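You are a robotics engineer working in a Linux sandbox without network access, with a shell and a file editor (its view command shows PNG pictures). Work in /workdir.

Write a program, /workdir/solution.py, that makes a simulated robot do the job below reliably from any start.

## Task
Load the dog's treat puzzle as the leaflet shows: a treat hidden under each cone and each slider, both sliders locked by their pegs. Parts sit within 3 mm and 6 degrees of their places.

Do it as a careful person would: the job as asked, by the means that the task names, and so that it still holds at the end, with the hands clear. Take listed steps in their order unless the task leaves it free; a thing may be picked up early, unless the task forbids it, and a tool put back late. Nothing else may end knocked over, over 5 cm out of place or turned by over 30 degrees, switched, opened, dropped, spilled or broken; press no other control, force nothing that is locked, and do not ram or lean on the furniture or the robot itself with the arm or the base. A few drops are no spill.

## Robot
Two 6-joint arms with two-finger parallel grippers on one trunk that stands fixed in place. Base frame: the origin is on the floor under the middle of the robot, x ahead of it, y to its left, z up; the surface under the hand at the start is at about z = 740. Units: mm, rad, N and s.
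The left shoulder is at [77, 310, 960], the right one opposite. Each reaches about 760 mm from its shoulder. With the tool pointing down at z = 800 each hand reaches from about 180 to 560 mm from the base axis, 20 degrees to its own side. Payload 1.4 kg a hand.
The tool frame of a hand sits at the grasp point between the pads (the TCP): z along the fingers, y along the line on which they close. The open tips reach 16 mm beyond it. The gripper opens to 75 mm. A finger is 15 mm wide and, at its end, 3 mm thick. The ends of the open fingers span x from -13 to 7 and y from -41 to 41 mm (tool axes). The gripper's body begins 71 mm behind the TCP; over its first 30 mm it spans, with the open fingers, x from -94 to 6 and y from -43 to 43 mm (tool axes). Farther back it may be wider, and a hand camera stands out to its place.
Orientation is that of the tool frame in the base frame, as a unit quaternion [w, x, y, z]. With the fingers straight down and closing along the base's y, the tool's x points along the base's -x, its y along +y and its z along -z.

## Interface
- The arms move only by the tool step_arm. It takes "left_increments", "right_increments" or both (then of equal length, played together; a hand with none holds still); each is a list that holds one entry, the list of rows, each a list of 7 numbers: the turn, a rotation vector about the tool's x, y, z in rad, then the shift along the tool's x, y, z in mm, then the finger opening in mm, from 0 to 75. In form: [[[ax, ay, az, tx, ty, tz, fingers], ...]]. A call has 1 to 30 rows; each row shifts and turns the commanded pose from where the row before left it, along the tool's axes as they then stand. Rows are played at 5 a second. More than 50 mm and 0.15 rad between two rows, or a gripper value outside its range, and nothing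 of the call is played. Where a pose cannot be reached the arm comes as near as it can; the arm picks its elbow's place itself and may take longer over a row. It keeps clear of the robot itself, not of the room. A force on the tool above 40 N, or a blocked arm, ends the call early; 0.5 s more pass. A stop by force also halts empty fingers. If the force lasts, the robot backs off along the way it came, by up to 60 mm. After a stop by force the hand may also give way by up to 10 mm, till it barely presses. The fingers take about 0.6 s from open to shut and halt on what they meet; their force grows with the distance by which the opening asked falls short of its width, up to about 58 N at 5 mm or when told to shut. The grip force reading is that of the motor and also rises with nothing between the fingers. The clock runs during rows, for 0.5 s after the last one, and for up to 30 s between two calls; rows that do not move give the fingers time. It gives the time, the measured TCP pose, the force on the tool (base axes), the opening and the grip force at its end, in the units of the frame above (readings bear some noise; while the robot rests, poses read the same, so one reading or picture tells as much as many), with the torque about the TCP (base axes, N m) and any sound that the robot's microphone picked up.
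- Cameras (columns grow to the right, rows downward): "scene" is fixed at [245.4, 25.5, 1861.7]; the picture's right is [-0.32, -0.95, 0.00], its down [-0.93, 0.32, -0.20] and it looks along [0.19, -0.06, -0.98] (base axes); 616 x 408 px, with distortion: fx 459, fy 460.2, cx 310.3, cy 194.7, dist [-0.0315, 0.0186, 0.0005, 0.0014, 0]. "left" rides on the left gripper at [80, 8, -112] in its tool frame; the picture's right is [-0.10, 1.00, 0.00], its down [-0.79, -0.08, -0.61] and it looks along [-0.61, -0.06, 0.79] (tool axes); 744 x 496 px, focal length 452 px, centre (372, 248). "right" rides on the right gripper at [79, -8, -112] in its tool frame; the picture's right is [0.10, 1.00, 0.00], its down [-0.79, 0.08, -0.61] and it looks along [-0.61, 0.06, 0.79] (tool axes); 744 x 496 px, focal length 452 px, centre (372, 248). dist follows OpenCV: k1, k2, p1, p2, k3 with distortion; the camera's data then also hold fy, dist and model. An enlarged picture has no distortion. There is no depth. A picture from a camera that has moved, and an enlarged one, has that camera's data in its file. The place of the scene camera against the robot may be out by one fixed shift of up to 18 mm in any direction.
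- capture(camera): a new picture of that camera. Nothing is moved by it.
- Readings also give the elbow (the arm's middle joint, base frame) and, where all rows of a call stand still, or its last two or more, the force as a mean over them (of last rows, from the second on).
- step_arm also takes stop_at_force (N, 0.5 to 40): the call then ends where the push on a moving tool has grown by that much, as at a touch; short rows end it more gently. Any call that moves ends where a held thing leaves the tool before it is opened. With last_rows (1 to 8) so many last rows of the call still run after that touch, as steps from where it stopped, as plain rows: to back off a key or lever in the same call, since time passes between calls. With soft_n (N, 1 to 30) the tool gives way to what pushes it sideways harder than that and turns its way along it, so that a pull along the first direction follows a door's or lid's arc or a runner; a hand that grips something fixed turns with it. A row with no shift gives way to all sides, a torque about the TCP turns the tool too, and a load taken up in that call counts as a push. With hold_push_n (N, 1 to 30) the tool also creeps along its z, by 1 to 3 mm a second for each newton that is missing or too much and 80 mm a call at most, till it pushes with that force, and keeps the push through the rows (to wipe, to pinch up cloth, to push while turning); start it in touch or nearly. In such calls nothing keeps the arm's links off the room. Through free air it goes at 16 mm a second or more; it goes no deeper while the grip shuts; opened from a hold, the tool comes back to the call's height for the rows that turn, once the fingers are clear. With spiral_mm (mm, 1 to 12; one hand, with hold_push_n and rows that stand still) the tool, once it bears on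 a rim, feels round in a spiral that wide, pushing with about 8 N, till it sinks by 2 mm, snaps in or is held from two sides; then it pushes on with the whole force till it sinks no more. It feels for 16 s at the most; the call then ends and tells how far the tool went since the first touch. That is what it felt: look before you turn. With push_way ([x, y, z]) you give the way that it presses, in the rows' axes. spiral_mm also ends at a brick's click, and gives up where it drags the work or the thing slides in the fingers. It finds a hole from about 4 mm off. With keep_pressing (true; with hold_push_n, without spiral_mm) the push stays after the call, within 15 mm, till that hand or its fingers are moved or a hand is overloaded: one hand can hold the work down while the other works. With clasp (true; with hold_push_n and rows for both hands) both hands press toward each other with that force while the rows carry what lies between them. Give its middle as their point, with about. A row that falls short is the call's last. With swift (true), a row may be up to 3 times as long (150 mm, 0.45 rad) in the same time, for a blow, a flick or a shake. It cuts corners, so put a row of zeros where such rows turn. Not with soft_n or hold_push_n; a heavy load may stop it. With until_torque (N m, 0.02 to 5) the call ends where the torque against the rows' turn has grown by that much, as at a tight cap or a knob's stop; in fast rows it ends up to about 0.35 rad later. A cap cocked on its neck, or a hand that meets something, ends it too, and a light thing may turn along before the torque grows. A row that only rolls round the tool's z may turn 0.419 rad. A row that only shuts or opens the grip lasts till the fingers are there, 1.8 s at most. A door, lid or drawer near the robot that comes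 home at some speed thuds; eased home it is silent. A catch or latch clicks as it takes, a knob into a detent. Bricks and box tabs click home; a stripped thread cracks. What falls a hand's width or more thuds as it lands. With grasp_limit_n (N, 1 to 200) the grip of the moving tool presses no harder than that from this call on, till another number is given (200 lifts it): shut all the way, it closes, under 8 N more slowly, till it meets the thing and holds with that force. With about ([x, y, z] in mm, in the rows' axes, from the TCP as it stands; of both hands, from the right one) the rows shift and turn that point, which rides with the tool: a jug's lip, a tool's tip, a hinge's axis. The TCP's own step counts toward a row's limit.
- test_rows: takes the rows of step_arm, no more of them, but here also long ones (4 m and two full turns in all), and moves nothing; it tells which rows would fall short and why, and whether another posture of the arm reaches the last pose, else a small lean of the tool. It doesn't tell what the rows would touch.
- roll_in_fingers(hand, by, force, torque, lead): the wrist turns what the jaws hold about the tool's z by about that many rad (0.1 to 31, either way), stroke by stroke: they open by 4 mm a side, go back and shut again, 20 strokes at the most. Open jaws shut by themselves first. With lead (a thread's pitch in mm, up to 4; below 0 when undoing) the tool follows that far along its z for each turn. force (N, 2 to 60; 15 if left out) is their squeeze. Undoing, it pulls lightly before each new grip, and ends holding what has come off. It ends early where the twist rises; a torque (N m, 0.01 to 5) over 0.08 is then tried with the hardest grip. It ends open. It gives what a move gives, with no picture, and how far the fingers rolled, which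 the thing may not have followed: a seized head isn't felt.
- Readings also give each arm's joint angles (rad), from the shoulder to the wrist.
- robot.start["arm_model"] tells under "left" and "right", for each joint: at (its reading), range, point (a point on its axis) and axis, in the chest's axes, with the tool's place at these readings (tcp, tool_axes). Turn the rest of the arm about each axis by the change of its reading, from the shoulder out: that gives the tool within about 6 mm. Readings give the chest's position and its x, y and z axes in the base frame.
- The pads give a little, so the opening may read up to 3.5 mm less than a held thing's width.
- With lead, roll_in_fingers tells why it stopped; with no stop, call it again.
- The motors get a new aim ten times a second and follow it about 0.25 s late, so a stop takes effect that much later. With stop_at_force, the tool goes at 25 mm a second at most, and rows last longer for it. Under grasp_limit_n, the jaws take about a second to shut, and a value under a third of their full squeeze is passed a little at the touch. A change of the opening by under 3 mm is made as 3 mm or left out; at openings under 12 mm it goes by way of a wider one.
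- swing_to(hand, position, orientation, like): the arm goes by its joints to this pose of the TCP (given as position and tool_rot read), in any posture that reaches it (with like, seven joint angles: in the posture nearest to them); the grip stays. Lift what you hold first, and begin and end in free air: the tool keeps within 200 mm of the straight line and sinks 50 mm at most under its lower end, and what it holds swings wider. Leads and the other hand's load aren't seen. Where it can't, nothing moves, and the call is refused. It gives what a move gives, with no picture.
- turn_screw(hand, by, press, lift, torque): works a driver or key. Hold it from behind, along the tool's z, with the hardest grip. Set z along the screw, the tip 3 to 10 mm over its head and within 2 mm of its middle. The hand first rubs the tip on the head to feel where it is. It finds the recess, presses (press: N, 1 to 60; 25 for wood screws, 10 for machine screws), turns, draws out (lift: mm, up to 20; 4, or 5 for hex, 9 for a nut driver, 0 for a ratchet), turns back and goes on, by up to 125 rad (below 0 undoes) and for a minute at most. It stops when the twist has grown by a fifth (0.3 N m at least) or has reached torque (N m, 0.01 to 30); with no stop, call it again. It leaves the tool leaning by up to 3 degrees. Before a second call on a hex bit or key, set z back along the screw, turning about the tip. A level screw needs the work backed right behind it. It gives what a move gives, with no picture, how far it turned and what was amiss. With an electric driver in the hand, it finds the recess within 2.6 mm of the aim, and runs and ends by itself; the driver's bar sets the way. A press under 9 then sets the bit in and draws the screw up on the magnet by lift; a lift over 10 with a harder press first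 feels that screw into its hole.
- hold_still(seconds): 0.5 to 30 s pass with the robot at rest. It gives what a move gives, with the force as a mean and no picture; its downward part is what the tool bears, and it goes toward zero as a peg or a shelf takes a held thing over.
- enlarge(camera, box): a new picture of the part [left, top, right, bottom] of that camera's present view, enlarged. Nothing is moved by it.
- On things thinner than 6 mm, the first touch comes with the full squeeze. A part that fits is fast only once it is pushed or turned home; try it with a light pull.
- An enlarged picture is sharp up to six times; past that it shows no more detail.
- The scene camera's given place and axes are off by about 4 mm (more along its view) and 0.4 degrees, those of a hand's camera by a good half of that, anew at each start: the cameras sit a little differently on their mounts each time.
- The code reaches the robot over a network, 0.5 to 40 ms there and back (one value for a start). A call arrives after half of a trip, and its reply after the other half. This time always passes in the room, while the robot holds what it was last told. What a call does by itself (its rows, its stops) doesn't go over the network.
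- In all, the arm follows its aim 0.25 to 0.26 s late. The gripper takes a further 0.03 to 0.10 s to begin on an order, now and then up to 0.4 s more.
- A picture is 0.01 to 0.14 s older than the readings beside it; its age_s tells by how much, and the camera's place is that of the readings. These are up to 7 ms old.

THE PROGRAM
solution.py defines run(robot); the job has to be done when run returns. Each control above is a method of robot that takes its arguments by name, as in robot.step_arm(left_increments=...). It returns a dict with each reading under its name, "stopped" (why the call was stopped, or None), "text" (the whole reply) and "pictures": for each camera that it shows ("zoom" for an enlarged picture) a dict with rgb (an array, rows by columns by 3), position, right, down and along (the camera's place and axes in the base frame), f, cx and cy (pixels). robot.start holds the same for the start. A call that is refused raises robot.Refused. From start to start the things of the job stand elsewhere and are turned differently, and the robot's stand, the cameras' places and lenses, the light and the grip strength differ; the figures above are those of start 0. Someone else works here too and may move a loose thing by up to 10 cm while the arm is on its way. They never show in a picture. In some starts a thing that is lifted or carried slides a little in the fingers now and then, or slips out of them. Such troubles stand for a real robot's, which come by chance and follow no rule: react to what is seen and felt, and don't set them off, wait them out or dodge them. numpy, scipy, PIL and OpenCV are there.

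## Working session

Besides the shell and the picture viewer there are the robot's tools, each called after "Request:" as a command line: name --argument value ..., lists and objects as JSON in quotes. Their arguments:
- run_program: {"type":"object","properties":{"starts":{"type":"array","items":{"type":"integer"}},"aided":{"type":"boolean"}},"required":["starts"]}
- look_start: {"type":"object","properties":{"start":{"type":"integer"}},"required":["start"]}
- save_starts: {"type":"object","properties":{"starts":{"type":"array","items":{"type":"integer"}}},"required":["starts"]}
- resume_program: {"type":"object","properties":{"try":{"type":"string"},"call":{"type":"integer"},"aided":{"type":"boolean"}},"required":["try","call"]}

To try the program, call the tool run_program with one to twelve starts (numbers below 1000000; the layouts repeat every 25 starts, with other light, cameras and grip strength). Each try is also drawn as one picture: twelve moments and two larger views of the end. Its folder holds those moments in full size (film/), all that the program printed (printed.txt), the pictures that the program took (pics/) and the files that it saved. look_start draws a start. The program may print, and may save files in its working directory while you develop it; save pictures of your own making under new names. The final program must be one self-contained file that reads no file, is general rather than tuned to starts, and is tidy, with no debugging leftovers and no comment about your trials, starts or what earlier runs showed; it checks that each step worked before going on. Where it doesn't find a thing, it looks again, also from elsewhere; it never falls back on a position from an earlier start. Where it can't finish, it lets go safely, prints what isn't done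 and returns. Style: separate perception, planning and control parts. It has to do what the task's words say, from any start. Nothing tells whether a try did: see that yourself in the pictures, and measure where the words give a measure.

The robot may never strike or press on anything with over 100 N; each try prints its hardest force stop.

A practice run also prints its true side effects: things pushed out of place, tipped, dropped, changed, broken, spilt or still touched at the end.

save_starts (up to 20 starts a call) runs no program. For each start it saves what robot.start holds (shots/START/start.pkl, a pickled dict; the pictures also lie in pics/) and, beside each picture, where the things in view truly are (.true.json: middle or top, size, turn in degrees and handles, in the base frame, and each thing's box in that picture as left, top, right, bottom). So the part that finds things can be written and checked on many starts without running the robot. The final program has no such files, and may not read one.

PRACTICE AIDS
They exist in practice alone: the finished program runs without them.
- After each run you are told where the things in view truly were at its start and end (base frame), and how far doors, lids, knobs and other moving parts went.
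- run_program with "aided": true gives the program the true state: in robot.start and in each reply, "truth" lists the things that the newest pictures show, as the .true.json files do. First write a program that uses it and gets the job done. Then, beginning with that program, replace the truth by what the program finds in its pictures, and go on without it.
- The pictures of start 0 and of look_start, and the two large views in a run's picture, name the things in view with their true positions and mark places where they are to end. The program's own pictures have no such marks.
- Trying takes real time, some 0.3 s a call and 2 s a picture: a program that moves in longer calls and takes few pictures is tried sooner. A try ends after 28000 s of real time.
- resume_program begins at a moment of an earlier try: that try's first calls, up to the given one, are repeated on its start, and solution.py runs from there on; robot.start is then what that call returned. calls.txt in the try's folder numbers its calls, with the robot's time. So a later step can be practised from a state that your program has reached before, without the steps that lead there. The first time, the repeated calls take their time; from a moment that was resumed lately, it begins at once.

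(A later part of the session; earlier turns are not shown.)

```bash
cd /workdir/dev; wc -l src/*.py; cat src/60_skills.py
```

```text
    35 src/00_head.py
   101 src/10_geometry.py
   331 src/20_models.py
   428 src/30_perception.py
   186 src/32_scene.py
    63 src/35_calibration.py
   553 src/40_planning.py
   131 src/50_arm.py
   408 src/60_skills.py
   246 src/70_job.py
  2482 total
# ---------------------------------------------------------------- control: picking and placing

GENTLE, FIRM = 3, 20
MOST_GIVE = 17.0
SLIPS = np.array([moved(*GRIP_POINT + depth * CAMERA[:3, 2]) @ turned(Y, turn) @ moved(*-GRIP_POINT)
                  for depth, turn in grid((-7, 0, 7), np.radians(np.arange(-48, 49, 8)))])


class Handler:
    """Picks parts up and puts them down with one arm.

    `held` is the part in the fingers, in the tool frame, and `board` the board's pose as this hand last saw it.
    """

    def __init__(self, arm, world, planner):
        self.arm, self.hand, self.world, self.planner = arm, arm.hand, world, planner
        self.held = self.board = None

    def travel(self, *goals, rest=4):
        """Goes to the first of these poses to which there is a clear way."""
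        arm = self.arm
        points = [body_points(self.hand, arm.read("width")), tip_points(arm.read("width"))]
        if self.held:
            points.append(apply(self.held.pose, self.held.shape.corners[::3]))
        arm.follow(self.planner.route(self.hand, arm.pose, goals, np.vstack(points)), rest=rest)
        arm.resync()

    def withdraw(self, goals):
        """Rises clear of the work and goes to one of these poses, unless the hand is at the first already."""
        if len(goals) and length((goals[0] - self.arm.pose)[:3, 3]) < 25:
            return
        if self.arm.pose[2, 3] < TABLE + 90:
            self.arm.rise(35)
        self.travel(*goals, rest=1)

    def fix_mount(self):
        """Finds where the camera sits on the hand, from how it sees the fingertips."""
        arm = self.arm
        for pose in self.planner.plain_views(self.hand):
            self.travel(pose)
            arm.look(self.world.bare)
            view = arm.look_closely(apply(arm.pose, tip_points(WIDE_OPEN + 10)))
            shift = fingertip_shift(view, arm.pose, arm.read("width"))
            if shift is not None:
                arm.mount = moved(*shift) @ arm.mount
                return

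    def calibrate(self):
        """Learns the arm's errors from three views of the board."""
        self.fix_mount()
        arm, wanted = self.arm, 3
        for pose in self.planner.board_views(self.hand, self.world.board):
            with suppress(Setback):
                self.travel(pose, rest=6)
                view = arm.look(self.world.bare)
                self.accept_board(search_board(view, self.world.board))
                arm.calibration.learn(self.hand, arm.joints, apply(self.board, BOARD.outline),
                                      apply(self.world.board, BOARD.outline), [2, 2, 0.7])
                wanted -= 1
            if not wanted:
                return
        raise Setback(f"the {self.hand} hand does not see the board")

    def go_to_lookout(self, pose):
        self.arm.opening = WIDE_OPEN
        self.travel(pose, rest=6)

    def look_for_board(self, pose):
        """The board's fit as it shows from this tool pose, or None."""
        self.go_to_lookout(pose)
        view = self.arm.look()
        self.world.mask_surroundings(view, 8)
        fits = (search_board(view, guess) for guess in board_guesses(view))
        return next((fit for fit in fits if fit.matched > 120 and fit.share > 0.8), None)

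    def look_around(self, pose):
        """Looks for the missing parts from this tool pose."""
        self.go_to_lookout(pose)
        self.world.add(self.world.find_loose(self.arm.look(), filter(self.world.missing, SHAPES), 8))

    def examine(self, thing, lookout):
        """Looks from this tool pose at how a thing lies, and strikes it off the list if it is not there."""
        shape, world = thing.shape, self.world
        self.board = world.board
        self.go_to_lookout(lookout)
        seen = world.find_loose(self.close_view(thing, 4), [shape], 8)
        found = min(seen, key=lambda other: length(other.middle - thing.middle), default=None)
        if found is None or length(found.middle - thing.middle) > 40:
            world.loose.remove(thing)
            return
        turn = 0.2 if found.on_board else 0.03
        thing.pose = pose = self.measure(found, [turn, turn, 0.2, 5, 5, 3 if found.on_board else 1.5])
        if not thing.on_board:
            thing.pose = levelled(pose) if found.upright else shape.grounded(pose, TABLE)

    def look_down_on(self, thing, pose):
        """An enlarged view, from this tool pose, round a thing on the board."""
        self.go_to_lookout(pose)
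        self.find_board()
        return self.close_view(thing, 4)

    def close_view(self, thing, margin=1.2):
        """An enlarged view round a thing, with the placed parts in front of it marked as covered."""
        corners = apply(thing.pose, thing.shape.corners)
        view = self.arm.look_closely(thing.middle + margin * (corners - thing.middle))
        view.board = self.board
        for slot, place in self.world.placed.items():
            other = Thing(slot.shape, self.board @ place)
            if slot.shape is not TREAT and length(other.middle - view.eye) < length(thing.middle - view.eye) - 15:
                view.covered |= grown(view.silhouette(other.shape.pieces, other.pose), 6)
        return view

    @staticmethod
    def trusted(fit, shape):
        if fit.matched < 12 or fit.share < 0.45:
            raise Setback(f"the {shape.name} is not where it should be")
        return fit.pose

    def fit(self, thing, doubt, loyalty=1.0):
        """Fits a part to an enlarged picture; the doubts are along the hand's forward, sideways and upward axes."""
        view, stiffness = self.close_view(thing), stiffness_of(doubt, bearing(self.arm.pose))
        fit = fit_part(view, thing.shape, thing.pose, stiffness, loyalty)
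        return fit if fit.share > 0.7 else best_of([fit, fit_shaded(view, thing.shape, thing.pose, stiffness)])

    def measure(self, thing, doubt):
        return self.trusted(self.fit(thing, doubt), thing.shape)

    def measure_seated(self, slot):
        """Measures where the part in a slot sits."""
        self.track_board()
        near = self.world.placed[slot]
        fit = fit_seated(self.close_view(Thing(slot.shape, self.board @ near)), slot, near)
        self.world.placed[slot] = inverse(self.board) @ self.trusted(fit, slot.shape)

    def find_board(self):
        self.accept_board(refind_board(self.arm.look(), self.world.board))

    def track_board(self):
        view = self.arm.look()
        fit = fit_board(view, self.board, [0.004] * 3 + [1.5] * 3, (8, 6, 4, 3, 2, 2))
        self.accept_board(fit if fit.share > 0.8 else best_of([fit, refind_board(view, self.world.board)]))

    def accept_board(self, fit):
        if fit.matched < 30 or fit.share < 0.5:
            raise Setback("the board is not where it should be")
        self.board = fit.pose

    def approach(self, thing, grip, width):
        """Servos the open fingers round a thing, and returns it as the hand's camera sees it."""
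        arm, shape = self.arm, thing.shape
        arm.opening, self.board = pick_opening(thing, width), self.world.board
        self.travel(look_pose(thing.pose @ grip), rest=8)
        view = arm.look()
        slid = slide_onto(view, shape, thing.pose, part_mask(view, shape))
        if slid.share < (0.3 if thing.on_board else 0.5):
            raise Setback(f"the {shape.name} is not where it should be")
        seen, turn = Thing(shape, slid.pose), 0.04 if thing.on_board else 0.012
        seen.pose = self.measure(seen, [turn, turn, 0.1, 6, 6, 4])
        arm.move(seen.pose @ grip @ moved(0, 0, -LOOK_BACK / 2), rest=4)
        arm.resync()
        seen.pose = self.measure(seen, [turn, turn, 0.05, 3, 3, 3])
        for _ in range(4):
            arm.move(arm.within_reach(seen.pose @ grip), stride=5, rest=2)
            seen.pose = self.measure(seen, [turn, turn, 0.05, 2, 2, 2])
            miss = (arm.within_reach(seen.pose @ grip) - arm.pose)[:3, 3]
            if length(miss) < 1.6 and abs(miss[2]) < (0.7 if shape is TREAT else 1.6):
                break
        return seen

    def pick(self, thing, grip, width):
        self.close_on(self.approach(thing, grip, width), width, GENTLE if thing.shape is TREAT else FIRM)
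        self.world.loose.remove(thing)
        self.arm.rise(25)
        self.check_held(sideways=1.5)

    def draw_in(self, thing, grip, spot):
        """Pinches a far part and takes it to the spot just over the table, without turning the hand."""
        self.approach(thing, grip, thing.shape.width)
        arm, start, opening = self.arm, self.arm.pose, self.arm.opening
        end = moved(*(spot - thing.pose)[:3, 3]) @ start
        try:
            arm.set_opening(0, grasp_limit_n=GENTLE)
            for goal in (raised(start, 20), raised(end, 20), raised(end, 1)):
                if arm.read("width") < 5:
                    raise Setback(f"the {thing.shape.name} is not in the fingers")
                arm.move(goal, stride=5, rest=2)
            thing.pose = spot
        finally:
            arm.set_opening(opening)
            arm.move(look_pose(arm.pose), stride=5)

    def close_on(self, thing, width, force):
        """Shuts the fingers on a thing, and opens them again if they do not stop at this width."""
        arm, opening = self.arm, self.arm.opening
        arm.set_opening(0, grasp_limit_n=force)
        if not -4.5 < arm.read("width") - width < 2.5:
            arm.set_opening(opening)
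            raise Setback(f"the {thing.shape.name} is not in the fingers")
        self.held = Thing(thing.shape, between_fingers(thing.shape, inverse(arm.pose) @ thing.pose))

    def holds(self):
        """Whether a part is in the fingers; one that has gone is forgotten."""
        if self.arm.read("width") < 5:
            self.held = None
        return self.held is not None

    def hidden_by_board(self, thing):
        """Whether the board hides too much of a thing for the camera to measure it."""
        to_board = inverse(self.board)
        eye = (to_board @ self.arm.pose @ self.arm.mount)[:3, 3]
        return BOARD.shown(apply(to_board @ thing.pose, thing.shape.corners), eye).mean() < 0.5

    def check_held(self, sideways=0.3):
        """Measures how the part sits in the fingers, and seeks it all round if it does not show where it was."""
        name = self.held.shape.name
        if not self.holds():
            raise Setback(f"the {name} has slipped out of the fingers")
        shape, tool, doubt = self.held.shape, self.arm.pose, [0.015, 0.04, 0.05, 2, sideways, 2]
        squeezed = tool @ squeeze(shape, self.arm.read("width"))
        before = Thing(shape, squeezed @ self.held.pose)
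        if self.hidden_by_board(before):
            return
        fit = self.fit(before, doubt, loyalty=1.05)
        if fit.share < 0.75:
            view = self.close_view(before, 2)
            sought = search_part(view, shape, squeezed @ SLIPS @ self.held.pose,
                                 stiffness_of([0.015, 0.15, 0.05, 8, 1, 8], bearing(tool)))
            again = self.fit(Thing(shape, sought.pose), doubt)
            if again.share * colour_match(view, shape, again) > (fit.share + 0.08) * colour_match(view, shape, fit):
                fit = again
        change = change_between(before.pose, self.trusted(fit, shape))
        self.held.pose = inverse(tool) @ nudged(tool @ self.held.pose, change)
        if length(change[:3]) > 0.1 or length(change[3:]) > 5:
            raise Slip(f"the {shape.name} has shifted in the fingers")

    def tool_for(self, place, height=0.0):
        """The tool pose that brings the held part this high over a place on the board."""
        return self.board @ raised(place, height) @ inverse(self.held.pose)

    def on_board(self):
        return inverse(self.board) @ self.arm.pose @ self.held.pose

    def miss(self, place):
        """How far the held part is from a place, along the board's axes."""
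        return (self.on_board() - place)[:3, 3]

    def align(self, place, tolerance):
        """Servos the held part to a place above the board."""
        for _ in range(6):
            self.arm.move(self.tool_for(place), stride=5, rest=2)
            self.arm.resync()
            self.track_board()
            self.check_held()
            if np.all(np.abs(self.miss(place)) < tolerance):
                break

    def place(self, slot):
        shape = slot.shape
        grips = turned(Z, spins(shape)) @ inverse(self.held.pose)
        spin = self.planner.best_spin(self.planner.slot_costs(self.hand, slot, grips), shape)
        entry = slot.entry @ spin
        self.board = self.world.board
        self.travel(self.tool_for(entry, 85 - entry[2, 3]), rest=6)
        self.find_board()
        self.check_held()
        self.align(raised(entry, BOARD.TOP + 7 - entry[2, 3]), (2, 2, 3))
        if shape is TREAT:
            self.align(raised(entry, drop_height(entry @ inverse(self.held.pose))), (0.9, 0.9, 0.8))
        else:
            self.insert(entry, slot.rim - entry[2, 3])
        self.world.placed[slot] = entry
        if shape is SLIDER:
            self.held = None
            self.arm.set_opening(SLIDER.width + 6)
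            self.slide(slot)
        else:
            self.release(shape)

    def insert(self, place, depth):
        """Lowers the held part past the rim, which is this far above its place; where it catches, it is moved round."""
        tolerance = (1.5, 0.6, 2) if self.held.shape is SLIDER else (0.8, 0.8, 2)
        for radius in (2, 2.5, 3.5, 3.5):
            self.align(raised(place, depth + 3), tolerance)
            self.arm.move(self.tool_for(place, depth - 6), stride=1.5, rest=1)
            if self.miss(place)[2] > depth - 3.8:
                self.arm.stir(radius)
            if self.miss(place)[2] < depth - 2.5 and self.seat(place, depth):
                return
        raise Setback(f"the {self.held.shape.name} does not go in")

    def seat(self, place, depth):
        """Presses the held part straight down from where it is; tells whether it went in."""
        for press in (1.5, 4.5):
            self.arm.move(raised(self.arm.pose, -self.miss(place)[2] - press), stride=1.5, rest=1)
            self.track_board()
            self.check_held()
            if not 2 < self.miss(place)[2] < depth - 4:
                break
        return self.miss(place)[2] < depth - 7

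    def slide(self, slot):
        """Takes the slider between the fingers lightly and slides it under the lips, up to the channel's end."""
        arm, placed = self.arm, self.world.placed
        self.measure_seated(slot)
        outward, home = np.sign(slot.home[0, 3]), slot.home @ turned(Z, np.pi * (placed[slot][0, 0] < 0))
        try:
            self.close_on(Thing(SLIDER, self.board @ placed[slot]), SLIDER.width, GENTLE)
            for _ in range(6):
                left = self.world.offset(slot)[0] * outward
                goal = left - 24 if left > 22 else -7
                arm.move(self.tool_for(moved(outward * goal, 0, 0) @ home, -1.5), stride=3, rest=2)
                self.track_board()
                placed[slot] = moved(outward * max(self.miss(home)[0] * outward, 0), 0, 0) @ home
                if goal < 0:
                    break
            arm.relax()
        finally:
            self.release(SLIDER)

    def reach_slider(self, slot, grip):
        """Brings the open fingers round the knob of a slider that sits in its channel."""
        arm, placed = self.arm, self.world.placed
        arm.opening = SLIDER.width + 14
        self.travel(self.world.board @ moved(*placed[slot][:3, 3] + 50 * UP) @ grip, rest=6)
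        self.find_board()
        for height in (22, 0):
            self.measure_seated(slot)
            arm.move(self.board @ moved(*placed[slot][:3, 3] + height * UP) @ grip, stride=5, rest=2)

    def centre_treat(self, slot, touch):
        """Strokes a treat towards the middle of its well with the shut fingertips, which carry it part of their way."""
        arm, world = self.arm, self.world
        top = slot.home[:3, 3] + TREAT.height * UP
        arm.opening = 0.0
        self.travel(world.board @ moved(*top + 60 * UP) @ touch, rest=6)
        self.find_board()
        carry, press, look_height = 0.4, 1.5, 8 + 70 * max(np.pi - lean(touch) - 0.3, 0)
        for _ in range(6):
            offset = np.append(world.offset(slot), 0)
            stroke = -unit(offset) * min(length(offset) / carry, 14)
            start = top + offset - stroke / 2
            arm.move(self.board @ moved(*start + 5 * UP) @ touch, stride=6, rest=2)
            arm.resync()
            self.track_board()
            arm.move(self.board @ moved(*start - press * UP) @ touch, stride=1.5, rest=1)
            self.drag(inverse(touch), start + stroke)
            arm.rise(look_height, stride=4, rest=2)
            self.measure_seated(slot)
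            if length(world.offset(slot)) < AIMED_FIT - 0.6:
                break
            carry = np.clip((world.offset(slot) - offset[:2]) @ stroke[:2] / (stroke @ stroke), 0.05, 1)
            press += 0.6 * (carry < 0.06)
        arm.rise(25)

    def drag(self, contact, goal):
        """Draws a point of the tool that rests on something to a place over the board, making up for the arm's give."""
        def way_left():
            self.track_board()
            return (goal - (inverse(self.board) @ self.arm.pose @ contact)[:3, 3]) * (1, 1, 0)

        left, give = way_left(), np.zeros(3)
        for _ in range(6):
            step = unit(left) * min(length(left), MOST_GIVE - length(give))
            if step @ unit(left) < 1:
                break
            self.arm.sweep(self.board[:3, :3] @ step)
            expected, left = left - step, way_left()
            give += left - expected
        self.arm.sweep(self.board[:3, :3] @ -give)

    def free_opening(self, shape):
        """An opening at which the fingers are clear of the part between them."""
        slack = TREAT_SLACK if shape is TREAT else RELEASE_SLACK
        return min(max(shape.width, self.arm.read("width")) + slack, WIDE_OPEN)

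    def release(self, shape):
        self.held = None
        self.arm.set_opening(self.free_opening(shape))
        self.arm.rise(28, stride=5)

    def set_down(self, spot):
        shape = self.held.shape
        self.board = self.world.board
        self.travel(raised(self.landing(spot), 25))
        self.check_held()
        self.arm.move(raised(self.landing(spot), -2), stride=3, rest=2)
        spin = turned(Z, heading(inverse(spot) @ self.arm.pose @ self.held.pose))
        self.release(shape)
        self.world.loose.append(Thing(shape, spot @ spin))

    def landing(self, spot):
        cost, tool = self.planner.landing(self.hand, self.held, self.free_opening(self.held.shape), spot)
        if not np.isfinite(cost):
            raise Setback(f"the {self.held.shape.name} cannot be put down as it is held")
        return tool

    def let_go(self):
        """Lowers the held part, as it is held, onto the table below and opens the fingers."""
        arm, shape = self.arm, self.held.shape
        points = np.vstack([apply(self.held.pose, shape.corners), body_points(self.hand, WIDE_OPEN),
                            tip_points(arm.read("width"))])
        with suppress(Setback):
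            arm.move(raised(arm.pose, TABLE + 1 - apply(arm.pose, points)[:, 2].min()), stride=4, rest=2)
        if apply(arm.pose, points)[:, 2].min() > TABLE + 15:
            raise Setback(f"the {shape.name} cannot be lowered to the table")
        self.release(shape)
```

```bash
cd /workdir/dev; cat src/70_job.py
```

```text
# ---------------------------------------------------------------- control: the job

MOST_STEPS, MOST_SETBACKS, MOST_CORRECTIONS, MOST_SEARCHES = 100, 12, 4, 2
PATIENCE = 4
STEEP_VIEW = np.radians(45)


class Job:
    """Surveys the table and carries out one step at a time until the puzzle is loaded."""

    def __init__(self, robot):
        self.scene, self.calibration = SceneCamera(robot), Calibration()
        self.arms = [Arm(robot, hand, self.calibration) for hand in SIDE]
        self.first_view = self.past_arms(self.scene.first_view())
        self.world = World(find_table(self.first_view, TABLE_MIDDLE, MIDDLE_DOUBT))
        self.planner = Planner(self.world, self.calibration)
        self.handlers = {arm.hand: Handler(arm, self.world, self.planner) for arm in self.arms}
        self.calibrated, self.corrections, self.vain_searches = set(), Counter(), Counter()
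        self.working = self.reached_for = self.worked_at = None
        self.setbacks, self.wells_show = [], False

    def holding(self):
        return [handler for handler in self.handlers.values() if handler.holds()]

    def missing(self):
        return tuple(filter(self.world.missing, SHAPES))

    def use(self, hand):
        self.park(but=hand)
        self.working = self.handlers[hand]
        return self.working

    def park(self, but=None):
        """Takes the hands out of the way; one that holds a part waits low over the table."""
        for hand in sorted(set(SIDE) - {but}):
            handler, eye = self.handlers[hand], self.scene.pose[:3, 3]
            if handler.holds():
                handler.withdraw(self.planner.waiting_poses(hand, handler.arm.pose, eye)[:12])
            else:
                handler.withdraw(self.planner.parking_poses(hand, eye, aside=but is not None))

    def past_arms(self, view):
        """The view, with the arms marked as covered."""
        for arm in self.arms:
            joints = self.calibration.true_joints(arm.hand, arm.pose)
            view.covered |= view.silhouette(arm_pieces(arm.hand, joints), np.eye(4))
        return view

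    def look(self, points):
        return self.past_arms(self.scene.look(points))

    def survey(self):
        self.park()
        view = self.look(apply(self.world.table, grid((TABLE_NEAR, TABLE_FAR), (-570, 570), (0, 100))))
        self.locate_board(view)
        if self.worked_at and not self.holding():
            self.inspect_slots(self.look_at_board(self.worked_at))
        self.list_things(view)

    def locate_board(self, view):
        world, leaflet = self.world, find_leaflet(view)
        world.leaflet = world.leaflet if leaflet is None else leaflet
        world.mask_surroundings(view, 1)
        fit = find_board(view, world.board)
        if fit and world.board is None:
            view.pose = self.scene.pose = raised(self.scene.pose, TABLE - fit.pose[2, 3])
            world.table = find_table(self.first_view, fit.pose[1, 3], BOARD.HALF_LENGTH)
        world.board = levelled((fit or self.seek_board()).pose)
        self.wells_show = fit is not None and unit(view.eye - world.board[:3, 3])[2] > np.sin(STEEP_VIEW)

    def seek_board(self):
        """Looks for the board with the free hands' cameras: where it was last seen, or mid-table, then all over."""
        middle = self.world.table @ moved((TABLE_NEAR + TABLE_FAR) / 2, 0, 0)
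        likely = middle if self.world.board is None else self.world.board
        views = [(hand, pose) for hand in SIDE for pose in self.planner.board_views(hand, likely)[:3]]
        for hand, pose in itertools.chain(views, self.planner.search_views(12)):
            fit = None if self.handlers[hand].holds() else self.use(hand).look_for_board(pose)
            if fit:
                return fit
        raise Setback("the board is not to be seen")

    def look_at_board(self, slot):
        """A close view of the board; if the scene camera cannot see into the wells, a hand's view of this slot."""
        board = self.world.board
        if not self.wells_show:
            thing = Thing(slot.shape, board @ self.world.placed.get(slot, slot.home))
            hand, pose = self.planner.close_look(thing)
            return self.use(hand).look_down_on(thing, pose)
        self.park()
        view = self.look(apply(board, BOARD.block.pieces[0] * (1.08, 1.1, 1.8)))
        view.board = fit_board(view, board, [0.002, 0.002, 0.004, 1, 1, 0.1], (6, 4, 3, 2, 2)).pose
        return view

    def inspect_slots(self, view):
        """Finds which slots hold their parts, and how; what is covered or out of sight counts as unchanged."""
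        world = self.world
        for slot in sorted(SLOTS, key=lambda slot: slot.cover is not None):
            pose = view.board @ world.placed.get(slot, slot.home)
            around = apply(pose, circle(slot.shape.radius, slot.shape.height, 8))
            if slot.cover not in world.placed and not view.lookup(view.covered, view.pixels(around), True).any():
                world.placed[slot] = find_in_slot(view, slot)
                if world.placed[slot] is None:
                    del world.placed[slot]

    def list_things(self, view):
        """Lists the loose parts; where too few show, those known from before are taken to be still there."""
        world = self.world
        before, world.loose = world.loose, world.find_loose(view, SHAPES, 2)
        world.add([thing for thing in before if thing is not self.reached_for and world.missing(thing.shape)])
        world.hidden = view.lookup(view.covered, view.pixels(world.spots), True) | ~view.shows(world.spots)

    def calibrate(self, hand):
        """Calibrates an arm against the board, which has to stay put meanwhile."""
        board = self.world.board
        self.calibration.forget(hand)
        self.use(hand).calibrate()
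        self.world.platform = self.calibration.robot_pose
        self.survey()
        if length(apply(self.world.board, BOARD.outline) - apply(board, BOARD.outline)).max() < 3:
            self.calibrated.add(hand)

    def search(self):
        """Looks over the table with the hands' cameras until no part is missing."""
        self.vain_searches[self.missing()] += 1
        for hand, pose in self.planner.search_views(12):
            self.use(hand).look_around(pose)
            if not self.missing():
                self.vain_searches.clear()
                break

    def correct(self, slot):
        self.corrections[slot] += 1
        self.worked_at = slot
        if slot.shape is TREAT:
            hand, touch = self.planner.stroking(slot)
            self.use(hand).centre_treat(slot, touch)
            if slot in self.world.askew(TREAT):
                raise Setback(f"the {slot.name} is still off the middle of its well")
        else:
            hand, grip = self.planner.sliding(slot)
            self.use(hand).reach_slider(slot, grip)
            self.use(hand).slide(slot)

    def examine(self, thing):
        """Finds exactly how a thing lies; a treat that has fallen flat into a well is in its place."""
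        well = self.world.well_under(thing)
        if well is None:
            hand, pose = self.planner.close_look(thing)
            self.use(hand).examine(thing, pose)
            return
        view = self.look_at_board(well)
        self.inspect_slots(view)
        if well in self.world.placed:
            self.world.loose.remove(thing)
            raise Setback("a treat has fallen into a well")
        thing.pose = fit_tipped(view, well).pose

    def fetch(self, shape):
        """Brings one part of this shape on its way; those that may have fallen come first."""
        for thing in [thing for thing in self.world.loose if thing.shape is shape and self.planner.doubtful(thing)]:
            self.examine(thing)
            if thing in self.world.loose and (thing.on_board or not thing.upright):
                transfer = self.planner.retrieval(thing, self.planner.free_spots(3, thing))
                if transfer:
                    return self.carry_out(transfer)
        return self.carry_out(self.planner.next_transfer(shape))

    def carry_out(self, transfer):
        handler = self.use(transfer.hand)
        if transfer.drawn:
            handler.draw_in(transfer.thing, transfer.grip, transfer.spot)
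            return
        if not handler.held:
            self.reached_for = transfer.thing
            handler.pick(transfer.thing, transfer.grip, transfer.width)
        if transfer.slot:
            self.worked_at = transfer.slot
            handler.place(transfer.slot)
        else:
            handler.set_down(transfer.spot)

    def next_step(self):
        """What is to be done next, or None."""
        for hand, handler in self.handlers.items():
            if hand not in self.calibrated:
                return partial(self.calibrate, hand)
            if handler.holds():
                opening = handler.free_opening(handler.held.shape)
                return partial(self.carry_out, self.planner.onward(hand, handler.held, opening))
        if self.missing() and self.vain_searches[self.missing()] < MOST_SEARCHES:
            return self.search
        for shape in SHAPES:
            for slot in self.world.askew(shape):
                if shape in (TREAT, SLIDER) and self.corrections[slot] < MOST_CORRECTIONS:
                    return partial(self.correct, slot)
            if self.world.vacant(shape):
                return partial(self.fetch, shape)
        return None

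    def step(self):
        """Looks at the scene, unless a held part has only shifted, and does one step; tells whether there was one."""
        self.working = None
        if len(self.setbacks) >= PATIENCE:
            self.empty_hands()
        if not (self.setbacks and isinstance(self.setbacks[-1], Slip) and self.holding()):
            self.survey()
        action = self.next_step()
        if action:
            action()
        return action is not None

    def empty_hands(self):
        """Puts down on bare table whatever is held."""
        self.park()
        for handler in self.holding():
            handler.let_go()
            self.setbacks = self.setbacks[-1:]

    def do(self):
        """Goes on until nothing is left to do or too many steps in a row have failed, for whatever reason."""
        for _ in range(MOST_STEPS):
            try:
                if not self.step():
                    break
                self.setbacks = []
            except Exception as setback:
                print(f"Looking again: {setback}.")
                if self.working and (self.setbacks or not isinstance(setback, Slip)):
                    self.planner.mishaps.append((self.working.hand, self.working.arm.pose))
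                self.setbacks.append(setback)
                if len(self.setbacks) == MOST_SETBACKS:
                    break
        self.finish()

    def finish(self):
        """Puts down whatever is still held, clears the hands and tells what is not done."""
        for action in (self.empty_hands, self.park):
            with suppress(Setback):
                action()
        undone = [f"the {slot.name} is not in its place" for slot in SLOTS
                  if slot not in self.world.placed or length(self.world.offset(slot)) > 3]
        print("Not done: " + "; ".join(undone) + "." if undone else "The puzzle is loaded.")


def run(robot):
    Job(robot).do()
```

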